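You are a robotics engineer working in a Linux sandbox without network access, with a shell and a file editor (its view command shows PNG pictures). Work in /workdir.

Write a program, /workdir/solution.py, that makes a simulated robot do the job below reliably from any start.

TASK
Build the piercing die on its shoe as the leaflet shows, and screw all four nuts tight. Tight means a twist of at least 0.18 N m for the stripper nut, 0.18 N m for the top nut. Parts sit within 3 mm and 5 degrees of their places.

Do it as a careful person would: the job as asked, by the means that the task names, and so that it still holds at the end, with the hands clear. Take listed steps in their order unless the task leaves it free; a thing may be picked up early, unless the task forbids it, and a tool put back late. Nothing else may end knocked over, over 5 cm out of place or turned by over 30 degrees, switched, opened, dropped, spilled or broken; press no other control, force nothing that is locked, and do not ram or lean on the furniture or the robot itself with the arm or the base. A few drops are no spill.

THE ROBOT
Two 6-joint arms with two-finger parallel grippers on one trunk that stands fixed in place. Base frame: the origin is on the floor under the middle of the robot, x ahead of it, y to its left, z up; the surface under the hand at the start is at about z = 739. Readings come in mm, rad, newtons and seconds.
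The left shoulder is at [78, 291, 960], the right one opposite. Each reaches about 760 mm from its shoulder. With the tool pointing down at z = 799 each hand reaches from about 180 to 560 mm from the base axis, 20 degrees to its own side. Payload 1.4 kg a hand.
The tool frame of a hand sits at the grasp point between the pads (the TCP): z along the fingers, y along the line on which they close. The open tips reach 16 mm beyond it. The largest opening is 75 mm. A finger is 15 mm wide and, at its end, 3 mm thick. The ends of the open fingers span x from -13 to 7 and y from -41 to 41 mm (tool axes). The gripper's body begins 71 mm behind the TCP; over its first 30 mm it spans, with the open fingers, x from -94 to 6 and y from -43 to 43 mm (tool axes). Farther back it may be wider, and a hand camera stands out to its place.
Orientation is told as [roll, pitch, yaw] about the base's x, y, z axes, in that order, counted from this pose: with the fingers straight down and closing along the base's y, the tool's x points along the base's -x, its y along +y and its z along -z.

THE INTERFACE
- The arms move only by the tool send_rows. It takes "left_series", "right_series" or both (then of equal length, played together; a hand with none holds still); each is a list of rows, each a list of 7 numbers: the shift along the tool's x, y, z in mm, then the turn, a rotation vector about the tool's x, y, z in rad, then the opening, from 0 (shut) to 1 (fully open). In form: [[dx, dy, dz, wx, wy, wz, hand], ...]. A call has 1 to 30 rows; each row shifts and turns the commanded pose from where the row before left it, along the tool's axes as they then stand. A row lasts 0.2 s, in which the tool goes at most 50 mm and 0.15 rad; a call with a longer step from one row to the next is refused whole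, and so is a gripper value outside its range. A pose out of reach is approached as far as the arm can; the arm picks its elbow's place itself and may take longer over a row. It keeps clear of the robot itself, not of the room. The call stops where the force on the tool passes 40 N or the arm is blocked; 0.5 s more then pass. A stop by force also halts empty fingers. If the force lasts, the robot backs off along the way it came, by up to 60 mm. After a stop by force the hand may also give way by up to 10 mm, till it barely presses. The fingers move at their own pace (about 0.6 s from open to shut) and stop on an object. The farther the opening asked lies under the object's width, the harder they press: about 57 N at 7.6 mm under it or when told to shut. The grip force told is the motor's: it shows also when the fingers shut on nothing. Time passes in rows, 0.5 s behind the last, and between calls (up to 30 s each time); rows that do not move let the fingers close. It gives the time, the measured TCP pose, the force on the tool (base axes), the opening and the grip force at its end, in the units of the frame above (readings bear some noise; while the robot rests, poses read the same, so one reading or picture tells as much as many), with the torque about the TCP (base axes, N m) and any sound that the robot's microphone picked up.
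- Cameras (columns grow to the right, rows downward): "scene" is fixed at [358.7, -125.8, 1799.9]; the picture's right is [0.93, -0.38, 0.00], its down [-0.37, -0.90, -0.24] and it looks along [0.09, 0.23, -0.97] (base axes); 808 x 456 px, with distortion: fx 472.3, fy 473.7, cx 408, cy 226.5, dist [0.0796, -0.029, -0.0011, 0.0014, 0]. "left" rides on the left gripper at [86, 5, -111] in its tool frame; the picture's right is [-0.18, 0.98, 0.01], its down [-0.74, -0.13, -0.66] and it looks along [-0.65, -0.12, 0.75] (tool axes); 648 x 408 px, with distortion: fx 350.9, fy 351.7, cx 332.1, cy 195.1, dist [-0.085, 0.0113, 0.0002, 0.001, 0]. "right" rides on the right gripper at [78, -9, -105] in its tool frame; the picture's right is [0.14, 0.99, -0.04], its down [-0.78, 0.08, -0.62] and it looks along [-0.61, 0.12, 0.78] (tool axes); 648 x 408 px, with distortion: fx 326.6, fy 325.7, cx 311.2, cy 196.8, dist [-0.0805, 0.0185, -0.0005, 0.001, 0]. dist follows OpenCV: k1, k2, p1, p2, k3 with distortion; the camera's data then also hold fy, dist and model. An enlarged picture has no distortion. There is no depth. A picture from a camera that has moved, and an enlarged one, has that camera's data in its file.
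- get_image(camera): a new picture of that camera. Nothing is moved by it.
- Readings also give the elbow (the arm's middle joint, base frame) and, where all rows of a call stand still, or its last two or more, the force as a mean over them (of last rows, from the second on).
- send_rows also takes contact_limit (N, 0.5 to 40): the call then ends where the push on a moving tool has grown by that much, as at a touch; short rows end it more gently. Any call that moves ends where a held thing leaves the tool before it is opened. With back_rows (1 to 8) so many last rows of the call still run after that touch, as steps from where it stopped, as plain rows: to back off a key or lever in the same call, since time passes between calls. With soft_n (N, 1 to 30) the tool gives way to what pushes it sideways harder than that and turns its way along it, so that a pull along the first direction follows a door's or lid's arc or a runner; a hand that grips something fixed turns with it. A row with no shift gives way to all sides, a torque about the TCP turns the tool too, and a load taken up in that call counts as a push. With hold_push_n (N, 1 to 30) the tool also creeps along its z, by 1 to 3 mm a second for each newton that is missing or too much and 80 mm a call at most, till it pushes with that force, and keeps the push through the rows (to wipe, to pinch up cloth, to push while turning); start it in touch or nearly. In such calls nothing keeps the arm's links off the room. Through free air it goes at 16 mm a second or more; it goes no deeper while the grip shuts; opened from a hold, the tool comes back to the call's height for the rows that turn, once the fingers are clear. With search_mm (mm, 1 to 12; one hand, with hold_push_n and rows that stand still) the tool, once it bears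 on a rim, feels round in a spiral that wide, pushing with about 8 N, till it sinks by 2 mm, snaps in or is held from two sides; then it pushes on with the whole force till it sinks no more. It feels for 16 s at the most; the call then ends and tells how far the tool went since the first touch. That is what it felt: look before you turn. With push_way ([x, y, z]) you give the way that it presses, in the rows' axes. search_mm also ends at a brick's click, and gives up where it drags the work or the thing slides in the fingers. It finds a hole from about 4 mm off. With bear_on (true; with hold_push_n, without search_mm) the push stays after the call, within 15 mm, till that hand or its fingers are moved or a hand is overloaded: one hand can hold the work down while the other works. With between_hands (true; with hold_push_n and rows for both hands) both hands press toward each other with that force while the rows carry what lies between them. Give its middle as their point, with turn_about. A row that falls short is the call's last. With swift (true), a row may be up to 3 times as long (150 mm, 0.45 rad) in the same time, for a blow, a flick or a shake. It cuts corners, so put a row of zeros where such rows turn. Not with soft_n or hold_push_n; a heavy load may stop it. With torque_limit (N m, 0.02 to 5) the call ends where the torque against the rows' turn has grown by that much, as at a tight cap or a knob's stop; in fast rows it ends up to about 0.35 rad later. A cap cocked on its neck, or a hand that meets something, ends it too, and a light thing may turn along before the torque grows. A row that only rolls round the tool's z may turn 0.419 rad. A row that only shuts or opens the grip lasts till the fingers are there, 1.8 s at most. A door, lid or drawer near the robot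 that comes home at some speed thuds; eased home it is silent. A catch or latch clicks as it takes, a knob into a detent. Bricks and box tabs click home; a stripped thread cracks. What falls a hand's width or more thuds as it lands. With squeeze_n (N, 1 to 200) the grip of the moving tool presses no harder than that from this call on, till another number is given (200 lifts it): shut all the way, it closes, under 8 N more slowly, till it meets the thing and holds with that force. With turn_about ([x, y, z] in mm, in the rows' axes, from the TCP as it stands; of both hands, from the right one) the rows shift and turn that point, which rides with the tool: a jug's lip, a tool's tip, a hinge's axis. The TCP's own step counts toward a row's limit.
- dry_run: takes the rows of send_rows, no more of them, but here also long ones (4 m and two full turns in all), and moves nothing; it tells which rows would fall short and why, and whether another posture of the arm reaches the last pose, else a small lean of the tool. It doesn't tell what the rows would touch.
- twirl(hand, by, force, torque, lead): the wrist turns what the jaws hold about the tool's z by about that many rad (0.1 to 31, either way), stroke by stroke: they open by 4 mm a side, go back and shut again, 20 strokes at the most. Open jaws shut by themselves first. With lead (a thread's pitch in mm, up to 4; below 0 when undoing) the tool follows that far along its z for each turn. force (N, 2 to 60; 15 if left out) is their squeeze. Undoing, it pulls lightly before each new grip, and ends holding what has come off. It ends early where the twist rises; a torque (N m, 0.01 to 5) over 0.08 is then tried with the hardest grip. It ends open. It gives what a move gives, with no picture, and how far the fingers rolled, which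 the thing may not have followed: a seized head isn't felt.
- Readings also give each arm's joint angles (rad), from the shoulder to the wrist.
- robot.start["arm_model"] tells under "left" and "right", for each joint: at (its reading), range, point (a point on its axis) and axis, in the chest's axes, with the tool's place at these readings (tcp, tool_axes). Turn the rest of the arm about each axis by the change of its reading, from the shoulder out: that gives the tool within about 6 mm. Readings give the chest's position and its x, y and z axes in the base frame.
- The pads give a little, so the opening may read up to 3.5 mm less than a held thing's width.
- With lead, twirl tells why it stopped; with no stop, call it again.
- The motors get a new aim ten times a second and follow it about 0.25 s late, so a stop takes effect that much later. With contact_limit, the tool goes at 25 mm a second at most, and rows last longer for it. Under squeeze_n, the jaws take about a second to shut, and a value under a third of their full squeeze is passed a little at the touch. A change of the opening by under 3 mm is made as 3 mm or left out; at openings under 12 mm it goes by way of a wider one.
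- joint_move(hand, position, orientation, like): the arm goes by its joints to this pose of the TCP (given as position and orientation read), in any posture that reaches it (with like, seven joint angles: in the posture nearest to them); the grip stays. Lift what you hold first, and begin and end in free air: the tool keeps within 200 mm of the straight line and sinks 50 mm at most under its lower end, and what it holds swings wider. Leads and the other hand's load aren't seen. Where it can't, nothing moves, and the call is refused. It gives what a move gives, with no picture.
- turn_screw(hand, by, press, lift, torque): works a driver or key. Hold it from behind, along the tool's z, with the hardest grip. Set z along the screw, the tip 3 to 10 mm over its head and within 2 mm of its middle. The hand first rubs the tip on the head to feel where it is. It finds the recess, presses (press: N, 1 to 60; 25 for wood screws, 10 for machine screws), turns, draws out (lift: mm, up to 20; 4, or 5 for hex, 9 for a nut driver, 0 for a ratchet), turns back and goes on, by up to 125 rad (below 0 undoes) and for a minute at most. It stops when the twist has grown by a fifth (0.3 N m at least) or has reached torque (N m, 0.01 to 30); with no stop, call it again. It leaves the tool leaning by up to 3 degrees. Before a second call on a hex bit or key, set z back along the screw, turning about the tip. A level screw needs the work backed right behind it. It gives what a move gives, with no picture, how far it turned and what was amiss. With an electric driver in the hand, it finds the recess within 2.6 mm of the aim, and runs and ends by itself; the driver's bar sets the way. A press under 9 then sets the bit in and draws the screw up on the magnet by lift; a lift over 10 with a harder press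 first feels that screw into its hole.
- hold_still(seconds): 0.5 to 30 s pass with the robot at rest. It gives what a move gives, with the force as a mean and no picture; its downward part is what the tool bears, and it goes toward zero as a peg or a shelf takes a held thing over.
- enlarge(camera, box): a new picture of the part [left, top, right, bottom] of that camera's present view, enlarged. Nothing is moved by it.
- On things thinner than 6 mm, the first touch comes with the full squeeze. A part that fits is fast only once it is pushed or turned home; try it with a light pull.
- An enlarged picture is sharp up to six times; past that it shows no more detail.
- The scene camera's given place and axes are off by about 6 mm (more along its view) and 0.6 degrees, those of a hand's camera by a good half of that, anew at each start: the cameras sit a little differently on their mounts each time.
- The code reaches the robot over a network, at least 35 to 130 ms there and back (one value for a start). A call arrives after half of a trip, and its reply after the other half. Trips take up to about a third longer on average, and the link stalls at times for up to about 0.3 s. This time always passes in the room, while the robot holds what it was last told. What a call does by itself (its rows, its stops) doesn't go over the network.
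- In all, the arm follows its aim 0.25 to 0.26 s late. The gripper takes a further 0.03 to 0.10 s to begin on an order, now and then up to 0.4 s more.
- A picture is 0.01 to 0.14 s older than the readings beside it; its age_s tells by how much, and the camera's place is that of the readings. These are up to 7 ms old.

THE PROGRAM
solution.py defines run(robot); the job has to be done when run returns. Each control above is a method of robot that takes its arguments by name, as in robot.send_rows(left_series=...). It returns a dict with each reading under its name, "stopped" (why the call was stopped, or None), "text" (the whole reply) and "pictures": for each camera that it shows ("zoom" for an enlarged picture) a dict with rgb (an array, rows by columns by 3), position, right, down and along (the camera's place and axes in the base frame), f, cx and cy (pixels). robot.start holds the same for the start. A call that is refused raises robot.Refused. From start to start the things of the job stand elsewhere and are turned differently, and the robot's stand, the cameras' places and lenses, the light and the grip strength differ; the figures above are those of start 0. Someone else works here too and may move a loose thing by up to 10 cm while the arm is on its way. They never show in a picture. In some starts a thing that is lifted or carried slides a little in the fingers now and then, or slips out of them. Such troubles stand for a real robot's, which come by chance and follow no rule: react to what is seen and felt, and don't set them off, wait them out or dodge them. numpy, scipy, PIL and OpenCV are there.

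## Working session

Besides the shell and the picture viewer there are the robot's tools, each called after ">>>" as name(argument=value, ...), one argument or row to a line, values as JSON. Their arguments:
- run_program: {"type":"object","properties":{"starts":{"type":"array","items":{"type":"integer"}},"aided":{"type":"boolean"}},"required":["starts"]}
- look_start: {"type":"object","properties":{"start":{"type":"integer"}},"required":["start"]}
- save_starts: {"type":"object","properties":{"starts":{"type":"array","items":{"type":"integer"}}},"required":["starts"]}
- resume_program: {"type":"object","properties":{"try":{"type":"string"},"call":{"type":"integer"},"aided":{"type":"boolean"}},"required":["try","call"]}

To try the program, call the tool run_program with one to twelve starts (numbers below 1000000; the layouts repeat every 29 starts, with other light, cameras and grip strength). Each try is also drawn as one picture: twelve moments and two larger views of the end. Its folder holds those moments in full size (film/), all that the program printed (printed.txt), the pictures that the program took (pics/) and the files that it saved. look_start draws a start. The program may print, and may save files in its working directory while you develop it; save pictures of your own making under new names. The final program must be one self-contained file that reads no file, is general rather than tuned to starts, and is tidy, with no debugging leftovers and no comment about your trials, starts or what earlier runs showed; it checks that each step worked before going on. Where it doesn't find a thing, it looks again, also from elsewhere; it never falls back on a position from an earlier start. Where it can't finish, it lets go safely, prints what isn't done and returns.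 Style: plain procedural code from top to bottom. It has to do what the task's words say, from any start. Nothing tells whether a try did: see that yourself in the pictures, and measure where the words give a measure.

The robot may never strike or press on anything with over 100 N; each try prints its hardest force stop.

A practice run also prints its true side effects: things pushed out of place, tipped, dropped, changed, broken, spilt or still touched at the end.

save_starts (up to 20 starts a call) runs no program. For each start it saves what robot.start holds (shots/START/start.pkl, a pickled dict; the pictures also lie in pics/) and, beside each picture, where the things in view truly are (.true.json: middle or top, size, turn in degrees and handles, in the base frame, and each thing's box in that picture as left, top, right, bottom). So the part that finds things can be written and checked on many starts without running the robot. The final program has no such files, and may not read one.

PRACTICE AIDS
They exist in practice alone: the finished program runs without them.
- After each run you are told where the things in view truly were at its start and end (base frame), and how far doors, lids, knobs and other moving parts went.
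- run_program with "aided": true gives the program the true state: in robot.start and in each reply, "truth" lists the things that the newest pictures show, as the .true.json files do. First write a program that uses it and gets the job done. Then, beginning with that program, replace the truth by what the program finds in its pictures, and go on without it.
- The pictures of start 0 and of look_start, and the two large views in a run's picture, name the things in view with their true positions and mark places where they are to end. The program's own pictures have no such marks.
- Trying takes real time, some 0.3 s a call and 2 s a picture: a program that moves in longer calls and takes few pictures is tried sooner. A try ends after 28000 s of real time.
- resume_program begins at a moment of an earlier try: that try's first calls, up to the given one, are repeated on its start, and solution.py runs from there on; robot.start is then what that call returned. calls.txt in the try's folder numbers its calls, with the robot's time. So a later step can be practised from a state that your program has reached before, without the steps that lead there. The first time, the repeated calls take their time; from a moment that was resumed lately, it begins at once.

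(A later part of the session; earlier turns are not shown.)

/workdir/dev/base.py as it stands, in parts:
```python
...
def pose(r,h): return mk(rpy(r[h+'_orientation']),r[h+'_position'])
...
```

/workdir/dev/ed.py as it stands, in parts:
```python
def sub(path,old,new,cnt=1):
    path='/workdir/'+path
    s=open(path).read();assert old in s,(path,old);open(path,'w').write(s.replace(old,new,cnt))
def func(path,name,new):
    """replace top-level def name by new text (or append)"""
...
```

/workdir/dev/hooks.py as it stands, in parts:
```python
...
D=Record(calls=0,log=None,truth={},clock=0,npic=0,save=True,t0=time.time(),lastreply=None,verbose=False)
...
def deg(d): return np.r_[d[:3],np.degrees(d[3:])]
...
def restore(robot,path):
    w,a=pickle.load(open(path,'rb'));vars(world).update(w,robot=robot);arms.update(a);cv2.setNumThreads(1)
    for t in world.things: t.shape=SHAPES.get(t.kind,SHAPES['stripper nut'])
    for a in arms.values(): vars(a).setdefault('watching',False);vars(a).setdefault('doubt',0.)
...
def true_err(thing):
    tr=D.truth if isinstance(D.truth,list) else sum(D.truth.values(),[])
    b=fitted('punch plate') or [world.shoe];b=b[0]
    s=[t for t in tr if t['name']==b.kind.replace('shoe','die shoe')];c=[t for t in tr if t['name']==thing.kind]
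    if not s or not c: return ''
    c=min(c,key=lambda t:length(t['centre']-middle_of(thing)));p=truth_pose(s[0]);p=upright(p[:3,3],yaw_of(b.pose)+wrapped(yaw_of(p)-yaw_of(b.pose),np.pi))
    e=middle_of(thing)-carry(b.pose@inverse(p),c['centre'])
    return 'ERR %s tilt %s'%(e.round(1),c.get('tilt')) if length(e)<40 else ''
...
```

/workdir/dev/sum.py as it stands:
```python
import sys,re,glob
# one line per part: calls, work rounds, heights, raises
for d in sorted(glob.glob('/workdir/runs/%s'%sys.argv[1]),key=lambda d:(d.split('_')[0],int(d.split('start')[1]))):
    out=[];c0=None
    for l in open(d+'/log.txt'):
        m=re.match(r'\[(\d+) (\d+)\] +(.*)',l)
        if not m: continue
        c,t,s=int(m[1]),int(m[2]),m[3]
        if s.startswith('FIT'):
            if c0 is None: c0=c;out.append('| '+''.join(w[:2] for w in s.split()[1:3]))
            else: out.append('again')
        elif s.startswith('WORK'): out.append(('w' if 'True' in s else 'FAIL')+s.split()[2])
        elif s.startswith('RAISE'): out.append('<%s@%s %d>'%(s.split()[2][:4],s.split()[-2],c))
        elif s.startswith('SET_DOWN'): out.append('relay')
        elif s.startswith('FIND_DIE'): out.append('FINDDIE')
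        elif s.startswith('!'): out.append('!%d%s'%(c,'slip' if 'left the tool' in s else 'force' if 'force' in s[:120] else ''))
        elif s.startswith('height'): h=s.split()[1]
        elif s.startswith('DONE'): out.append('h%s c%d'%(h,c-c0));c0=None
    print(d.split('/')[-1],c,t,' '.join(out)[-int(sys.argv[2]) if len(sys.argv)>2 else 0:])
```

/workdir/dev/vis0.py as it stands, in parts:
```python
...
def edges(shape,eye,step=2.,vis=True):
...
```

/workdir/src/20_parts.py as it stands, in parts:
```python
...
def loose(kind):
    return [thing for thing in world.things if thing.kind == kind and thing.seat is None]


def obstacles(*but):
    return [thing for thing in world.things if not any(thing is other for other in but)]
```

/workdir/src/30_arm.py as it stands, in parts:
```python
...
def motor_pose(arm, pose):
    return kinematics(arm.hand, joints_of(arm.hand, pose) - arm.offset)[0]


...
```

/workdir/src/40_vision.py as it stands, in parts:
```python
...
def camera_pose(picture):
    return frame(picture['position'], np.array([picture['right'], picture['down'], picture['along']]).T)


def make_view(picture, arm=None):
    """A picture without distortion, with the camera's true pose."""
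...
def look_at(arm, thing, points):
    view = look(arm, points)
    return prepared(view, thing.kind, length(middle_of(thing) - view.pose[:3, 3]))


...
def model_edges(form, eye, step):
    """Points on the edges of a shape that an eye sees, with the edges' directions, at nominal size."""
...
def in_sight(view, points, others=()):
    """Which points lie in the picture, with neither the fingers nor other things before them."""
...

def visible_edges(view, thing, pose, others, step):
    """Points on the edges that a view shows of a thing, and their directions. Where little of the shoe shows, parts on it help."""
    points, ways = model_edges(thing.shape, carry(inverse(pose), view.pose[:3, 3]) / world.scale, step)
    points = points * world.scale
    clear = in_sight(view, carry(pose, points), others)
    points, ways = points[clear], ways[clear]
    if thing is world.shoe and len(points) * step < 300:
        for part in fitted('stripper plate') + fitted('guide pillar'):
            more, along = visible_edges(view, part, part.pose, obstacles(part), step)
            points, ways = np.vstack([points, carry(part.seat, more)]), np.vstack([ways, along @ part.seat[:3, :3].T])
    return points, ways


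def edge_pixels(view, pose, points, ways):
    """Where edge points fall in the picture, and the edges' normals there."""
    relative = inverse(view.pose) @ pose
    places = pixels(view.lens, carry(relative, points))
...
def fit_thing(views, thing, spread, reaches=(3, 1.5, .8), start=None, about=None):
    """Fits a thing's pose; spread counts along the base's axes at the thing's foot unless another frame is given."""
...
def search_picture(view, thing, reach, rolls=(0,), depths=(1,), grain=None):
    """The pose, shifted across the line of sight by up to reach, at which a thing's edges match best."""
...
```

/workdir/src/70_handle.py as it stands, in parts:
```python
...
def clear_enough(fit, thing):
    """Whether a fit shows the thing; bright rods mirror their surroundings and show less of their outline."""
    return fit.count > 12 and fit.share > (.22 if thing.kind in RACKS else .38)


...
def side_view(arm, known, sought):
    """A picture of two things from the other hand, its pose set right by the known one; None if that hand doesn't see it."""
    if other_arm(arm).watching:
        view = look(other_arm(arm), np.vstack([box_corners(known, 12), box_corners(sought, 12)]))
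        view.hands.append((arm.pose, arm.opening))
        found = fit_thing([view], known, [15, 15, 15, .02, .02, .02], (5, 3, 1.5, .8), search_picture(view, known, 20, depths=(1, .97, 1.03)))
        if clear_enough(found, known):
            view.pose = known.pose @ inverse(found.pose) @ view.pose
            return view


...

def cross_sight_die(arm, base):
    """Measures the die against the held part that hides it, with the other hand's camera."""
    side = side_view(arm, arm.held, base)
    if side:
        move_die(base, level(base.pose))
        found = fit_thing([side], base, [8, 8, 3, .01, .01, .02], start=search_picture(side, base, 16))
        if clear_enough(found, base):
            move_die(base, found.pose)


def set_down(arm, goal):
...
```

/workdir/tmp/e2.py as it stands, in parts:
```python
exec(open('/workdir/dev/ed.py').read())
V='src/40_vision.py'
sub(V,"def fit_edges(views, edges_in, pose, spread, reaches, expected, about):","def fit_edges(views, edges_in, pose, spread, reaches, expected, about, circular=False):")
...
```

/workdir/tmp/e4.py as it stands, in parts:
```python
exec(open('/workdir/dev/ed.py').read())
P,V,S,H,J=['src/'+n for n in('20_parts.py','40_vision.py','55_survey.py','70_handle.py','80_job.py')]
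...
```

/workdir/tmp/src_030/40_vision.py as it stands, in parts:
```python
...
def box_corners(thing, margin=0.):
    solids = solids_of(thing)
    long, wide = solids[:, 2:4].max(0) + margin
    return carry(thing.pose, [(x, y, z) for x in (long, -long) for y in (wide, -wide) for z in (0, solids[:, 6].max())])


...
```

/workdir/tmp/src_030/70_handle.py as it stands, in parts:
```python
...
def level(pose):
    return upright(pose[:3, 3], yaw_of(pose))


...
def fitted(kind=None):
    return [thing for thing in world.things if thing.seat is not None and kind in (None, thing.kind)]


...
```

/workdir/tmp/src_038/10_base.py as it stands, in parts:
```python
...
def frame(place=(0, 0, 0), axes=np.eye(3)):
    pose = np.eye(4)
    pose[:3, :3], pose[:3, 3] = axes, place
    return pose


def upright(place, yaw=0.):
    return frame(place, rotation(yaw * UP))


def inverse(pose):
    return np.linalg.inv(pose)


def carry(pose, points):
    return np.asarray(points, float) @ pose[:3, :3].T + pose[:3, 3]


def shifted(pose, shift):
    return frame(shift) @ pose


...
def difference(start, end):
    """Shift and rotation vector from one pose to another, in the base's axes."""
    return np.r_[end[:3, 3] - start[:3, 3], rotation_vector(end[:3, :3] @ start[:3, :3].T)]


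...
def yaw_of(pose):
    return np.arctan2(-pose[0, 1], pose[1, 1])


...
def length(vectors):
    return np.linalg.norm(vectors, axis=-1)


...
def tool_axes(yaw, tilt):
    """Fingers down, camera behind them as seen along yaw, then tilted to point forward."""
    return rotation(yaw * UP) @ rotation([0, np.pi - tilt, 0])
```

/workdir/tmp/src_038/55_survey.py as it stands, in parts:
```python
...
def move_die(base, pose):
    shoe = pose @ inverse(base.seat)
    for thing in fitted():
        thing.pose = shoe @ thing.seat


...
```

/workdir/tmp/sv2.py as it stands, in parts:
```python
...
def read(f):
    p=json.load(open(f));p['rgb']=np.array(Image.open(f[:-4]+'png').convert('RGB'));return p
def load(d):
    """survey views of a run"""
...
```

```bash
cd /workdir; ls runs | tail -1; grep -vE "steer|two " runs/040*/log.txt | awk '/fit \[/{if($1 $5!=p)print;p=$1 $5;next}1' | cut -c1-140 | tail -n +14 | head -90
```

```text
040_start3
[19 671] GRIP punch plate(357,-100,0.9 y-180 l0) left cost 4.07 take (355,-100,749 y0 t20) give (502,31,822 y-96 t20)
[20 678]    travel right (270,-430,959 y-29 t9) miss [-1.4  0.1 -1.2  0.3  0.1  0.1]
[21 683]    travel left (355,-100,810 y0 t20) miss [-1.1 -0.9  1.4 -0.3  0.2 -0.1]
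[22 683]    fit [13] punch plate share 0.44 211 d [ 9.76  3.18 -3.32  0.   -0.    0.  ]
[25 686]    fit [16] punch plate share 0.71 211 d [-3.22 -1.47  0.88 -0.   -0.   -0.28]
[27 687]    fit [17] punch plate share 0.61 238 d [-1.93  1.22 -0.42 -0.   -0.   -0.14]
[29 690]   gripped 51.3 of 51.88 punch plate(367,-97,-1.3 y-180 l0)
[31 692]    fit [18] punch plate share 0.65 216 d [ 0.17 -0.35  1.24 -0.19 -0.19  0.04]
[32 696]    travel left (443,37,863 y-96 t20) miss [ 0.8  3.2 -4.4  0.7 -0.   0.5]
[33 696]    fit [19] shoe share 0.6 133 d [ 2.14  0.77  0.63 -0.17  0.56 -0.03]
[34 696]    fit [22] punch plate share 0.55 216 d [ 0.13  0.54  0.57  0.11 -0.36 -0.23]
[35 699]   LOOKOUT (333,-47,960 y20 t43) worker (503,31,867 y-96 t20) cpu 0.06
[36 703]    travel right (333,-47,960 y20 t43) miss [-1.1 -0.8 -1.3 -0.1  0.5 -0. ]
[38 705]    fit [28] punch plate share 0.5 216 d [-0.18  0.65  0.1  -0.02  0.16  0.2 ]
[39 705]    fit [34] punch plate share 0.69 255 d [ 5.22 -1.34  3.57  0.72  0.65  0.14]
[39 705]    fit [35] shoe share 0.37 295 d [-10.24  -1.73  -1.31  -0.94   4.63  -1.28]
[39 705]   miss [ -3.3  -0.4 -34.1   0.2  -0.5  -0.2] axis [ -3.3  -0.4 -34.1] push 0.0 ERR [-8.5 -0.2  1.4] tilt 1
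[41 708]    fit [36] punch plate share 0.46 216 d [ 0.23  0.22  0.33 -0.16 -0.03 -0.04]
[42 708]    fit [37] punch plate share 0.68 251 d [5.64 0.44 5.89 0.61 0.4  0.43]
[42 708]    fit [38] shoe share 0.37 302 d [-10.94  -3.28  -3.24  -1.05   4.31  -1.65]
[42 708]   miss [  1.8   0.1 -24.7   0.5  -0.5   0.1] axis [  1.8   0.1 -24.7] push 13.11 ERR [-8.7 -1.7 -0.9] tilt 1
[44 710]    fit [39] punch plate share 0.51 218 d [ 0.25  0.57  0.22 -0.21 -0.06  0.03]
[45 710]    fit [40] punch plate share 0.68 252 d [ 5.14 -0.15  5.8   0.54  0.5   0.23]
[45 710]    fit [41] shoe share 0.38 293 d [-9.96 -2.57 -3.56 -0.75  4.43 -1.29]
[45 710]   miss [ -4.   -1.6 -28.7  -0.3   4.4  -1.2] axis [ -4.   -1.6 -28.7] push 13.2 ERR [-7.4  0.7  3.8] tilt 0
[47 713]    fit [42] punch plate share 0.49 219 d [-0.03  0.57  0.51  0.04 -0.34  0.02]
[48 713]    fit [43] punch plate share 0.67 252 d [ 5.31 -0.65  5.05  0.66  0.84  0.14]
[48 713]    fit [44] shoe share 0.58 202 d [ 2.42  0.13  4.12 -0.75 -1.1   1.  ]
[48 713]   miss [ -7.8  -0.1 -25.1  -0.2  -1.9  -0.1] axis [ -7.8  -0.1 -25.1] push 11.93 ERR [ 0.9 -0.  -0.7] tilt 1
[48 713]   WORK False 12
[50 716]    fit [45] punch plate share 0.52 219 d [ 0.1   0.47  0.22 -0.11  0.07 -0.01]
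[51 719]    travel right (270,-430,959 y-29 t9) miss [ 0.3 -0.6 -0.9  0.4 -0.  -0. ]
[52 722]    travel left (437,35,864 y-96 t20) miss [-0.9  1.5 -2.2  0.3  0.4  0.1]
[53 722]    fit [51] shoe share 0.59 134 d [ 7.17  0.5  -0.87 -0.24  0.62 -0.12]
[54 722]    fit [54] punch plate share 0.56 218 d [-0.05  0.82  0.41  0.4  -0.07  0.02]
[55 725]   LOOKOUT (333,-48,958 y20 t43) worker (504,31,865 y-96 t20) cpu 0.07
[56 728]    travel right (333,-48,958 y20 t43) miss [ 0.1 -0.7  0.  -0.2  0.5  0.2]
[58 730]    fit [55] punch plate share 0.53 216 d [-0.03 -0.08  0.31 -0.28  0.2  -0.08]
[59 730]    fit [61] punch plate share 0.63 256 d [5.67 0.88 2.23 0.7  0.76 0.49]
[59 730]    fit [62] shoe share 0.38 301 d [-11.14  -0.95   0.01  -0.83   4.59  -0.92]
[59 730]   miss [ -3.5   0.9 -34.7   0.3  -0.3   0. ] axis [ -3.5   0.9 -34.7] push 0.0 ERR [-10.4   0.7   3. ] tilt 1
[61 733]    fit [63] punch plate share 0.52 218 d [ 0.13  0.3   0.16 -0.13 -0.07 -0.05]
[62 733]    fit [64] punch plate share 0.69 252 d [4.19 0.76 5.47 0.6  0.43 0.42]
[62 733]    fit [65] shoe share 0.37 298 d [-9.88 -0.71 -2.88 -0.84  4.19 -0.89]
[62 733]   miss [ -0.2  -1.  -25.3   0.6   0.1  -0.1] axis [ -0.2  -1.  -25.3] push 13.7 ERR [-7.9  1.4 -0.4] tilt 0
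[64 736]    fit [66] punch plate share 0.49 218 d [ 0.42 -0.1  -0.28  0.01 -0.04 -0.02]
[65 736]    fit [67] punch plate share 0.67 252 d [4.43 0.72 4.67 0.61 0.71 0.36]
[65 736]    fit [68] shoe share 0.38 304 d [-11.45  -0.69  -0.69  -0.38   4.15  -0.3 ]
[65 736]   miss [ -1.3   1.  -26.    0.6   0.1   0.2] axis [ -1.3   1.  -26. ] push 10.99 ERR [-8.7  1.5  0.4] tilt 0
[67 739]    fit [69] punch plate share 0.51 217 d [-0.2  -0.2   0.35 -0.1  -0.03 -0.12]
[68 739]    fit [70] punch plate share 0.67 252 d [4.3  0.91 4.56 0.72 0.73 0.47]
[68 739]    fit [71] shoe share 0.35 303 d [-10.31  -1.18  -1.19  -0.79   3.83  -0.79]
[68 739]   miss [  0.2   1.  -26.1   0.7   0.3   0.4] axis [  0.2   1.  -26.1] push 10.04 ERR [-8.3  0.5  0.5] tilt 0
[70 741]    fit [72] punch plate share 0.52 217 d [-0.04 -0.18 -0.16  0.05  0.02  0.  ]
[71 741]    fit [73] punch plate share 0.66 253 d [ 4.19 -0.11  4.61  0.71  0.71  0.32]
[71 741]    fit [74] shoe share 0.35 303 d [-10.61  -0.24  -1.02  -1.06   3.99  -0.85]
[71 741]   miss [ -0.3   0.5 -26.1   0.6  -0.1   0.1] axis [ -0.3   0.5 -26.1] push 11.8 ERR [-8.6  2.   0.4] tilt 1
[73 744]    fit [75] punch plate share 0.53 218 d [-0.01  0.13 -0.07 -0.04  0.07 -0.04]
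[74 744]    fit [76] punch plate share 0.67 252 d [4.65 1.02 4.66 0.64 0.74 0.52]
[74 744]    fit [77] shoe share 0.38 292 d [-10.05  -1.17  -1.94  -1.06   3.97  -1.23]
[74 744]   miss [  1.4   1.7 -26.1   0.5   0.    0.2] axis [  1.4   1.7 -26.1] push 10.79 ERR [-9.3  0.8  0.4] tilt 0
[77 748]    fit [78] punch plate share 0.5 217 d [ 0.06 -0.13 -0.17 -0.01 -0.16  0.01]
[78 748]    fit [79] punch plate share 0.69 252 d [ 4.09 -0.05  5.11  0.66  0.73  0.2 ]
[78 748]    fit [80] shoe share 0.35 307 d [-11.79  -0.31  -0.3   -0.73   4.    -0.45]
[78 748]   miss [ -1.1   2.  -25.8   0.7   0.1  -0.1] axis [ -1.1   2.  -25.8] push 12.08 ERR [-8.8  1.6  0.1] tilt 0
[80 751]    fit [81] punch plate share 0.51 218 d [-0.07  0.14 -0.25  0.09  0.02 -0.02]
[81 751]    fit [82] punch plate share 0.68 252 d [ 3.62 -0.2   5.02  0.69  0.59  0.25]
[81 751]    fit [83] shoe share 0.34 300 d [-9.87  0.28 -1.82 -0.53  4.14 -0.14]
[81 751]   miss [ -0.6   0.8 -25.8   0.7   0.4   0.2] axis [ -0.6   0.8 -25.8] push 12.39 ERR [-8.4  1.8  0.1] tilt 0
[83 754]    fit [84] punch plate share 0.52 218 d [-0.14  0.24 -0.03 -0.08 -0.05 -0.02]
[84 754]    fit [85] punch plate share 0.66 253 d [4.38 0.39 4.75 0.6  0.86 0.45]
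[84 754]    fit [86] shoe share 0.35 303 d [-10.01  -0.6   -1.46  -1.2    3.65  -1.22]
[84 754]   miss [  0.8   1.5 -26.    0.5  -0.    0. ] axis [  0.8   1.5 -26. ] push 10.49 ERR [-8.7  0.9  0.4] tilt 1
[86 757]    fit [87] punch plate share 0.51 218 d [ 0.36  0.02 -0.11 -0.02  0.04  0.06]
[87 757]    fit [88] punch plate share 0.67 253 d [ 3.31 -1.2   4.69  0.56  0.82  0.13]
[87 757]    fit [89] shoe share 0.46 298 d [-6.47  1.12  0.95 -0.64 -0.91  0.21]
[87 757]   miss [ -9.9   0.6 -25.2  -0.1  -0.8   0.1] axis [ -9.9   0.6 -25.2] push 11.17 ERR [ 0.6  0.4 -0.6] tilt 0
[87 757]   WORK False 31
[89 759]    fit [90] punch plate share 0.53 219 d [-0.01 -0.01 -0.04  0.04 -0.04 -0.05]
[90 763]    travel right (270,-430,959 y-29 t9) miss [ 0.6  1.3 -1.7  0.1 -0.3 -0.2]
[91 765]    travel left (438,36,864 y-96 t19) miss [-1.9  1.2 -2.5  0.4  0.4  0.1]
[92 765]    fit [96] shoe share 0.71 130 d [ 6.65 -1.33 -1.24 -0.26  0.58 -0.06]
[93 765]    fit [99] punch plate share 0.58 219 d [ 0.34 -0.14  0.35 -0.28  0.16 -0.03]
[94 769]   LOOKOUT (335,-48,959 y20 t43) worker (507,30,865 y-96 t19) cpu 0.07
[95 772]    travel right (335,-48,959 y20 t43) miss [-1.7 -0.2 -0.3  0.1  0.5 -0. ]
[97 774]    fit [100] punch plate share 0.5 218 d [-0.93  0.27 -0.71  0.22  0.07 -0.06]
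[98 774]    fit [106] punch plate share 0.63 257 d [4.52 0.16 2.19 0.75 0.78 0.42]
[98 774]    fit [107] shoe share 0.33 300 d [-10.01  -0.48   1.29  -1.15   3.71  -1.04]
[98 774]   miss [ -1.   -0.3 -32.3  -0.1  -0.5  -0.1] axis [ -1.   -0.3 -32.3] push 0.0 ERR [-8.8  1.6  3.7] tilt 1
[101 778]    fit [108] punch plate share 0.51 219 d [ 0.16 -0.1   0.38 -0.04 -0.14  0.04]
```

```bash
cd /workdir && python3 dev/sum.py '040*'; tail -1 runs/040*/log.txt; awk '/FIT headed punch/{f=1} f' runs/040*/log.txt | grep -E "cross|  miss|WORK|LOOK|straight|height|DONE" | cut -c1-140; python3 dev/sh.py 2 040_start3 34 35 $(grep -h "cross True" runs/040*/log.txt | sed -n 2p | sed 's/.*True \[\([0-9]*\), \([0-9]*\).*/\1 \2/')
```

```text
040_start3 290 1021 | pupl relay FAIL12 FAIL31 FAIL16 <Unfi@insert 111> relay again w17 h-0.61 c163 | hepu w42 h1.46 c71 | hepu w32 h1.16 c56
[290 1021] end cpu 20.84 wall 1723.31 MB 107
[180 896]   LOOKOUT (386,178,994 y-50 t43) worker (500,37,905 y34 t28) cpu 0.04
[185 903]    cross True [169, 170] cpu 0.27
[185 903]   miss [ -0.9   1.7 -58.    1.   -1.2  -0.1] axis [ -0.9   1.7 -58. ] push 0.0 ERR [-0.5  0.6 -0.3] tilt 2
[189 906]    cross True [173, 174] cpu 0.27
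[189 906]   miss [ -1.5  -0.3 -55.1   0.8  -1.2   0.1] axis [ -1.5  -0.3 -55.1] push 0.35 ERR [-0.   0.4 -0.2] tilt 2
[193 908]    cross True [177, 178] cpu 0.28
[193 908]   miss [ -0.4  -0.3 -51.6   0.6  -1.1   0.2] axis [ -0.4  -0.3 -51.6] push -0.93 ERR [-0.1  0.4  0.3] tilt 2
[197 912]    cross True [181, 182] cpu 0.28
[197 912]   miss [  1.4   1.  -52.6   1.8  -2.7   0.1] axis [  1.4   1.  -52.6] push 1.88 ERR [-0.1  0.5  0.2] tilt 4
[201 915]    cross True [185, 186] cpu 0.28
[201 915]   miss [ -0.4  -0.9 -52.3   2.   -3.2   0.1] axis [ -0.4  -0.9 -52.3] push 0.85 ERR [-0.1  0.6 -0.1] tilt 4
[205 918]    cross True [189, 190] cpu 0.32
[205 918]   miss [  0.3   0.2 -48.5   2.3  -3.4   0.1] axis [  0.3   0.2 -48.5] push 0.07 ERR [0.4 0.7 0.1] tilt 5
[206 920]   straightened
[211 924]    cross True [193, 194] cpu 0.28
[211 924]   miss [ -0.9   0.3 -38.    1.4  -0.6   0.3] axis [ -0.9   0.3 -38. ] push 8.87 ERR [-1.   0.2 -1.3] tilt 3
[215 927]    cross True [197, 198] cpu 0.3
[215 927]   miss [ -0.3   0.1 -34.6   0.5  -1.1   0.1] axis [ -0.3   0.1 -34.6] push 3.47 ERR [ 0.1 -0.2 -0.7] tilt 3
[223 938]    cross True [201, 202] cpu 0.26
[223 938]   miss [ 1.7 -0.1 -0.3 -1.  -0.4  0.1] axis [ 1.7 -0.1 -0.3] push 8.25 ERR [-0.6 -0.1  0.9] tilt 3
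[223 938]   WORK True 42
[234 956]    height 1.46 206 ERR [-0.1 -0.   0.6] tilt 1
[234 956] DONE headed punch 12 wall 1386
[246 972]   LOOKOUT (360,145,994 y-40 t43) worker (495,14,905 y44 t28) cpu 0.04
[251 978]    cross True [229, 230] cpu 0.28
[251 978]   miss [  0.4   0.2 -60.7   1.9  -1.4  -0.4] axis [  0.4   0.2 -60.7] push 0.0 ERR [ 0.1 -0.4  0.3] tilt 2
[255 980]    cross True [233, 234] cpu 0.27
[255 980]   miss [ -0.8   0.1 -51.2   1.4  -1.2  -0.3] axis [ -0.8   0.1 -51.2] push 0.71 ERR [ 0.2  0.3 -0.2] tilt 2
[259 984]    cross True [237, 238] cpu 0.26
[259 984]   miss [ -0.3  -0.2 -50.9   1.6  -1.4  -0.3] axis [ -0.3  -0.2 -50.9] push 1.77 ERR [-0.2 -0.3 -0.5] tilt 2
[263 986]    cross True [241, 242] cpu 0.28
[263 986]   miss [ -0.2  -0.1 -49.7   1.5  -1.5  -0.3] axis [ -0.2  -0.1 -49.7] push 0.17 ERR [-0.2  0.6 -0.6] tilt 2
[270 995]    cross True [245, 246] cpu 0.26
[270 995]   miss [ -0.7  -0.1 -16.8   0.4   0.4   0. ] axis [ -0.7  -0.1 -16.8] push 10.09 ERR [ 0.3 -0.1  0.5] tilt 2
[274 998]    cross True [249, 250] cpu 0.28
[274 998]   miss [ -0.5  -0.2 -16.5   0.1   0.3   0.1] axis [ -0.5  -0.2 -16.5] push 3.73 ERR [ 0.2 -0.1  0.2] tilt 2
[279 1002]    cross True [253, 254] cpu 0.25
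[279 1002]   miss [ 1.   0.6 -1.3 -0.3  0.1  0.2] axis [ 1.   0.6 -1.3] push 12.46 ERR [-1.  -1.2  0.9] tilt 2
[279 1002]   WORK True 32
[290 1021]    height 1.16 258 ERR [-0.  -0.4  0.3] tilt 1
[290 1021] DONE headed punch -12 wall 1723
```

View /workdir/tmp/a.png

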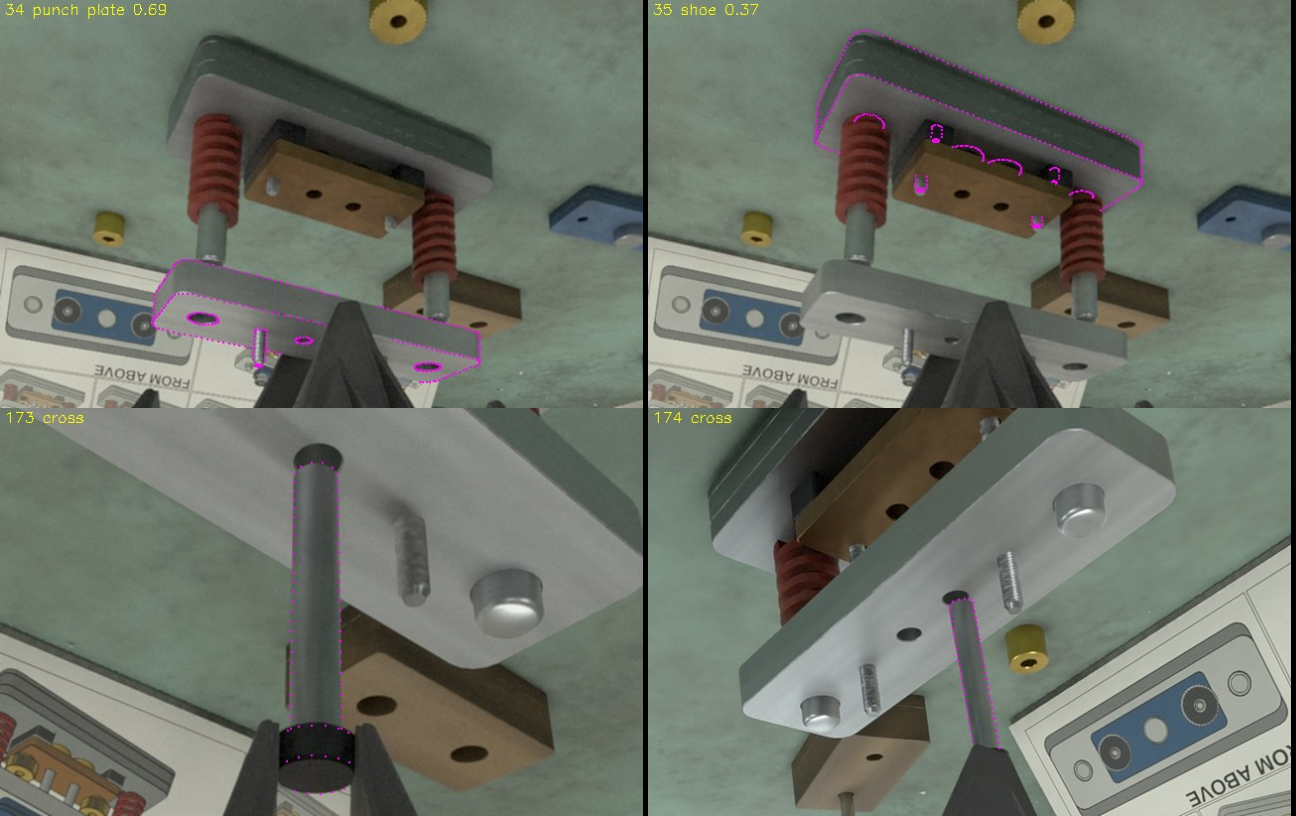

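```bash
cd /workdir && grep -h DONE runs/038_start18/log.txt | tr '\n' ';'; echo; python3 - <<'E'
exec(open('dev/ed.py').read())
func('src/40_vision.py','visible_edges','''
def visible_edges(view, thing, pose, others, step):
    """Points on the edges that a view shows of a thing, and their directions. Where little of the shoe shows, parts on it help."""
    if thing.seat is not None:
        die = pose @ inverse(thing.seat)
        others = [other if other.seat is None else Record(**{**vars(other), 'pose': die @ other.seat}) for other in others]
    points, ways = model_edges(thing.shape, carry(inverse(pose), view.pose[:3, 3]) / world.scale, step)
    points = points * world.scale
    clear = in_sight(view, carry(pose, points), others)
    points, ways = points[clear], ways[clear]
    if thing is world.shoe and len(points) * step < 300:
        for part in fitted('stripper plate') + fitted('guide pillar'):
            more, along = visible_edges(view, part, pose @ part.seat, obstacles(part), step)
            points, ways = np.vstack([points, carry(part.seat, more)]), np.vstack([ways, along @ part.seat[:3, :3].T])
    return points, ways
''')
func('src/70_handle.py','cross_sight_die','''
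def cross_sight_die(arm, base):
    """Measures the die against the held part that hides it, with the other hand's camera."""
    side = side_view(arm, arm.held, base)
    if side:
        move_die(base, level(base.pose))
        found = best_fit(side, base, [10, 10, 3, .008, .008, .02], 18)
        if clear_enough(found, base):
            move_die(base, found.pose)
''')
func('src/70_handle.py','measure','''
def best_fit(view, thing, spread, reach):
    """Seeks a thing near its expected pose and fits its edges."""
    starts = [search_picture(view, thing, reach, depths=[depth]) for depth in ((1, .97, 1.03) if reach > 10 else (1,))]
    return max((fit_thing([view], thing, spread, start=start) for start in starts), key=lambda fit: fit.share)


def measure(arm, thing, spread, reach):
    return best_fit(look_at(arm, thing, box_corners(thing, reach + 2)), thing, spread, reach)
''')
sub('src/70_handle.py',"fit_thing([view], known, [15, 15, 15, .02, .02, .02], (5, 3, 1.5, .8), search_picture(view, known, 20, depths=(1, .97, 1.03)))","best_fit(view, known, [15, 15, 15, .02, .02, .02], 20)")
E
cat > tmp/cs.py <<'E'
exec(open('/workdir/tmp/sv2.py').read())
d='/workdir/runs/040_start3'
restore(None,'/workdir/runs/038_start3/state_8.pkl')
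F=sorted((f for f in glob.glob(d+'/pics/*zoom*.json') if 'true' not in f),key=lambda f:int(os.path.basename(f).split('_')[0]))
a=arms['right'];w=arms['left'];plate=loose('punch plate')[0];w.held=plate;w.opening=51;a.opening=75;a.watching=True
shoe0=upright([503,31,world.shoe.pose[2,3]],yaw_of(world.shoe.pose));n=0
for f in F:
    p=read(f)
    if not length(np.array(p['position'][:2])-[200,-100])<60: continue
    # the zoom camera keeps the axes of the camera
    cp=camera_pose(p)
    a.pose=frame([333,-47,960],tool_axes(np.radians(20),.75));a.reading=motor_pose(a,a.pose)
    look=lambda arm,pts:make_view(p,a)
    move_die(world.shoe,shoe0);plate.pose=shifted(shoe0,101*UP);w.pose=frame([503,31,plate.pose[2,3]+20],tool_axes(np.radians(-96),.35))
    R=[];bf=best_fit
    def best_fit(*A): R.append(bf(*A));return R[-1]
    cross_sight_die(w,world.shoe);best_fit=bf
    tf=f[:-5]+'.true.json';e=''
    if os.path.exists(tf):
        D.truth=json.load(open(tf));D.truth=D.truth.get('things') if isinstance(D.truth,dict) else D.truth;e=true_err(plate)
    print(os.path.basename(f),['%.2f/%d'%(r.share,r.count) for r in R],deg(difference(plate.pose,world.shoe.pose)).round(1),e)
E
python3 tmp/cs.py; grep -E "  miss" runs/040*/log.txt | head -16 | awk '{gsub(/[][]/," ");printf "%s true miss %.1f %.1f\n",$1,$4+$17,$5+$18}'
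```

```text
[149 248] DONE strip guide -36 wall 458;[181 288] DONE strip guide 36 wall 509;[217 331] DONE stripper plate 0 wall 570;[245 362] DONE guide pillar -66 wall 643;[278 397] DONE guide pillar 66 wall 730;[317 448] DONE die spring -66 wall 855;[357 502] DONE die spring 66 wall 1036;[414 571] DONE punch plate 0 wall 1189;[458 629] DONE headed punch 12 wall 1370;[498 679] DONE headed punch -12 wall 1522;[530 715] DONE backing plate 0 wall 1645;[643 898] DONE top nut 36 wall 2517;
499_zoom.json ['0.00/0'] [   0.    0. -101.    0.    0.    0.] 
504_zoom.json ['0.00/0'] [   0.    0. -101.    0.    0.    0.] 
508_zoom.json ['0.00/0'] [   0.    0. -101.    0.    0.    0.] 
516_zoom.json ['0.69/234', '0.61/198'] [ -10.4   -1.8 -106.7   -0.5   -1.3   -0.4] 
520_zoom.json ['0.68/255', '0.58/198'] [ -6.2  -2.5 -99.6  -0.2  -1.1  -0.5] 
523_zoom.json ['0.68/253', '0.64/198'] [ -7.7  -1.9 -99.6  -0.2  -0.9  -0.3] 
526_zoom.json ['0.67/254', '0.59/198'] [ -5.   -0.1 -99.8  -0.2  -1.8  -0.1] 
537_zoom.json ['0.63/232', '0.49/209'] [ -20.    -0.4 -102.3   -0.1    2.4    0.1] 
540_zoom.json ['0.69/253', '0.61/198'] [ -8.1  -0.9 -99.7  -0.1  -0.7  -0.1] 
543_zoom.json ['0.67/250', '0.61/198'] [ -9.3   1.1 -99.7  -0.1  -0.7   0.2] 
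546_zoom.json ['0.67/254', '0.60/198'] [ -7.5   0.8 -99.8  -0.1  -0.8   0.3] 
549_zoom.json ['0.67/253', '0.62/198'] [ -7.4   1.3 -99.7  -0.2  -1.1   0.2] 
552_zoom.json ['0.67/254', '0.58/198'] [ -6.4   1.4 -99.7  -0.2  -1.1   0.1] 
557_zoom.json ['0.69/248', '0.62/198'] [ -8.6   2.9 -99.8  -0.1  -0.8   0.2] 
560_zoom.json ['0.69/253', '0.59/198'] [ -8.3   1.8 -99.7  -0.1  -0.6   0.3] 
563_zoom.json ['0.66/254', '0.61/198'] [ -6.4   1.9 -99.9  -0.1  -1.1  -0. ] 
566_zoom.json ['0.68/253', '0.62/198'] [ -9.1   0.6 -99.7  -0.2  -0.8   0.1] 
577_zoom.json ['0.64/240', '0.45/205'] [ -14.7   -1.4 -100.5   -0.7    1.9   -0.2] 
581_zoom.json ['0.67/254', '0.46/198'] [   1.6    2.3 -109.1   -0.4   -0.2   -0.7] 
584_zoom.json ['0.66/250', '0.45/205'] [-14.4   2.2 -97.3  -0.1   2.7  -0.3] 
587_zoom.json ['0.67/253', '0.62/198'] [ -6.6   1.8 -99.6  -0.2  -1.    0.1] 
591_zoom.json ['0.69/249', '0.47/205'] [-15.2   1.3 -96.9   0.1   2.5  -0.1] 
623_zoom.json ['0.64/254', '0.58/198'] [ -7.3  -0.8 -99.5  -0.3  -1.8  -0.7] 
627_zoom.json ['0.66/270', '0.57/198'] [  2.3   0.5 -99.6  -0.1  -0.4   0.4] 
631_zoom.json ['0.67/277', '0.55/198'] [  0.4   1.3 -93.8   0.1   0.    0.3] 
637_zoom.json ['0.62/282', '0.21/191'] [   0.    0. -101.    0.    0.    0.] 
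39 true miss -11.8 -0.6
42 true miss -6.9 -1.6
45 true miss -11.4 -0.9
48 true miss -6.9 -0.1
59 true miss -13.9 1.6
62 true miss -8.1 0.4
65 true miss -10.0 2.5
68 true miss -8.1 1.5
71 true miss -8.9 2.5
74 true miss -7.9 2.5
78 true miss -9.9 3.6
81 true miss -9.0 2.6
84 true miss -7.9 2.4
87 true miss -9.3 1.0
98 true miss -9.8 1.3
102 true miss -8.1 1.5
```

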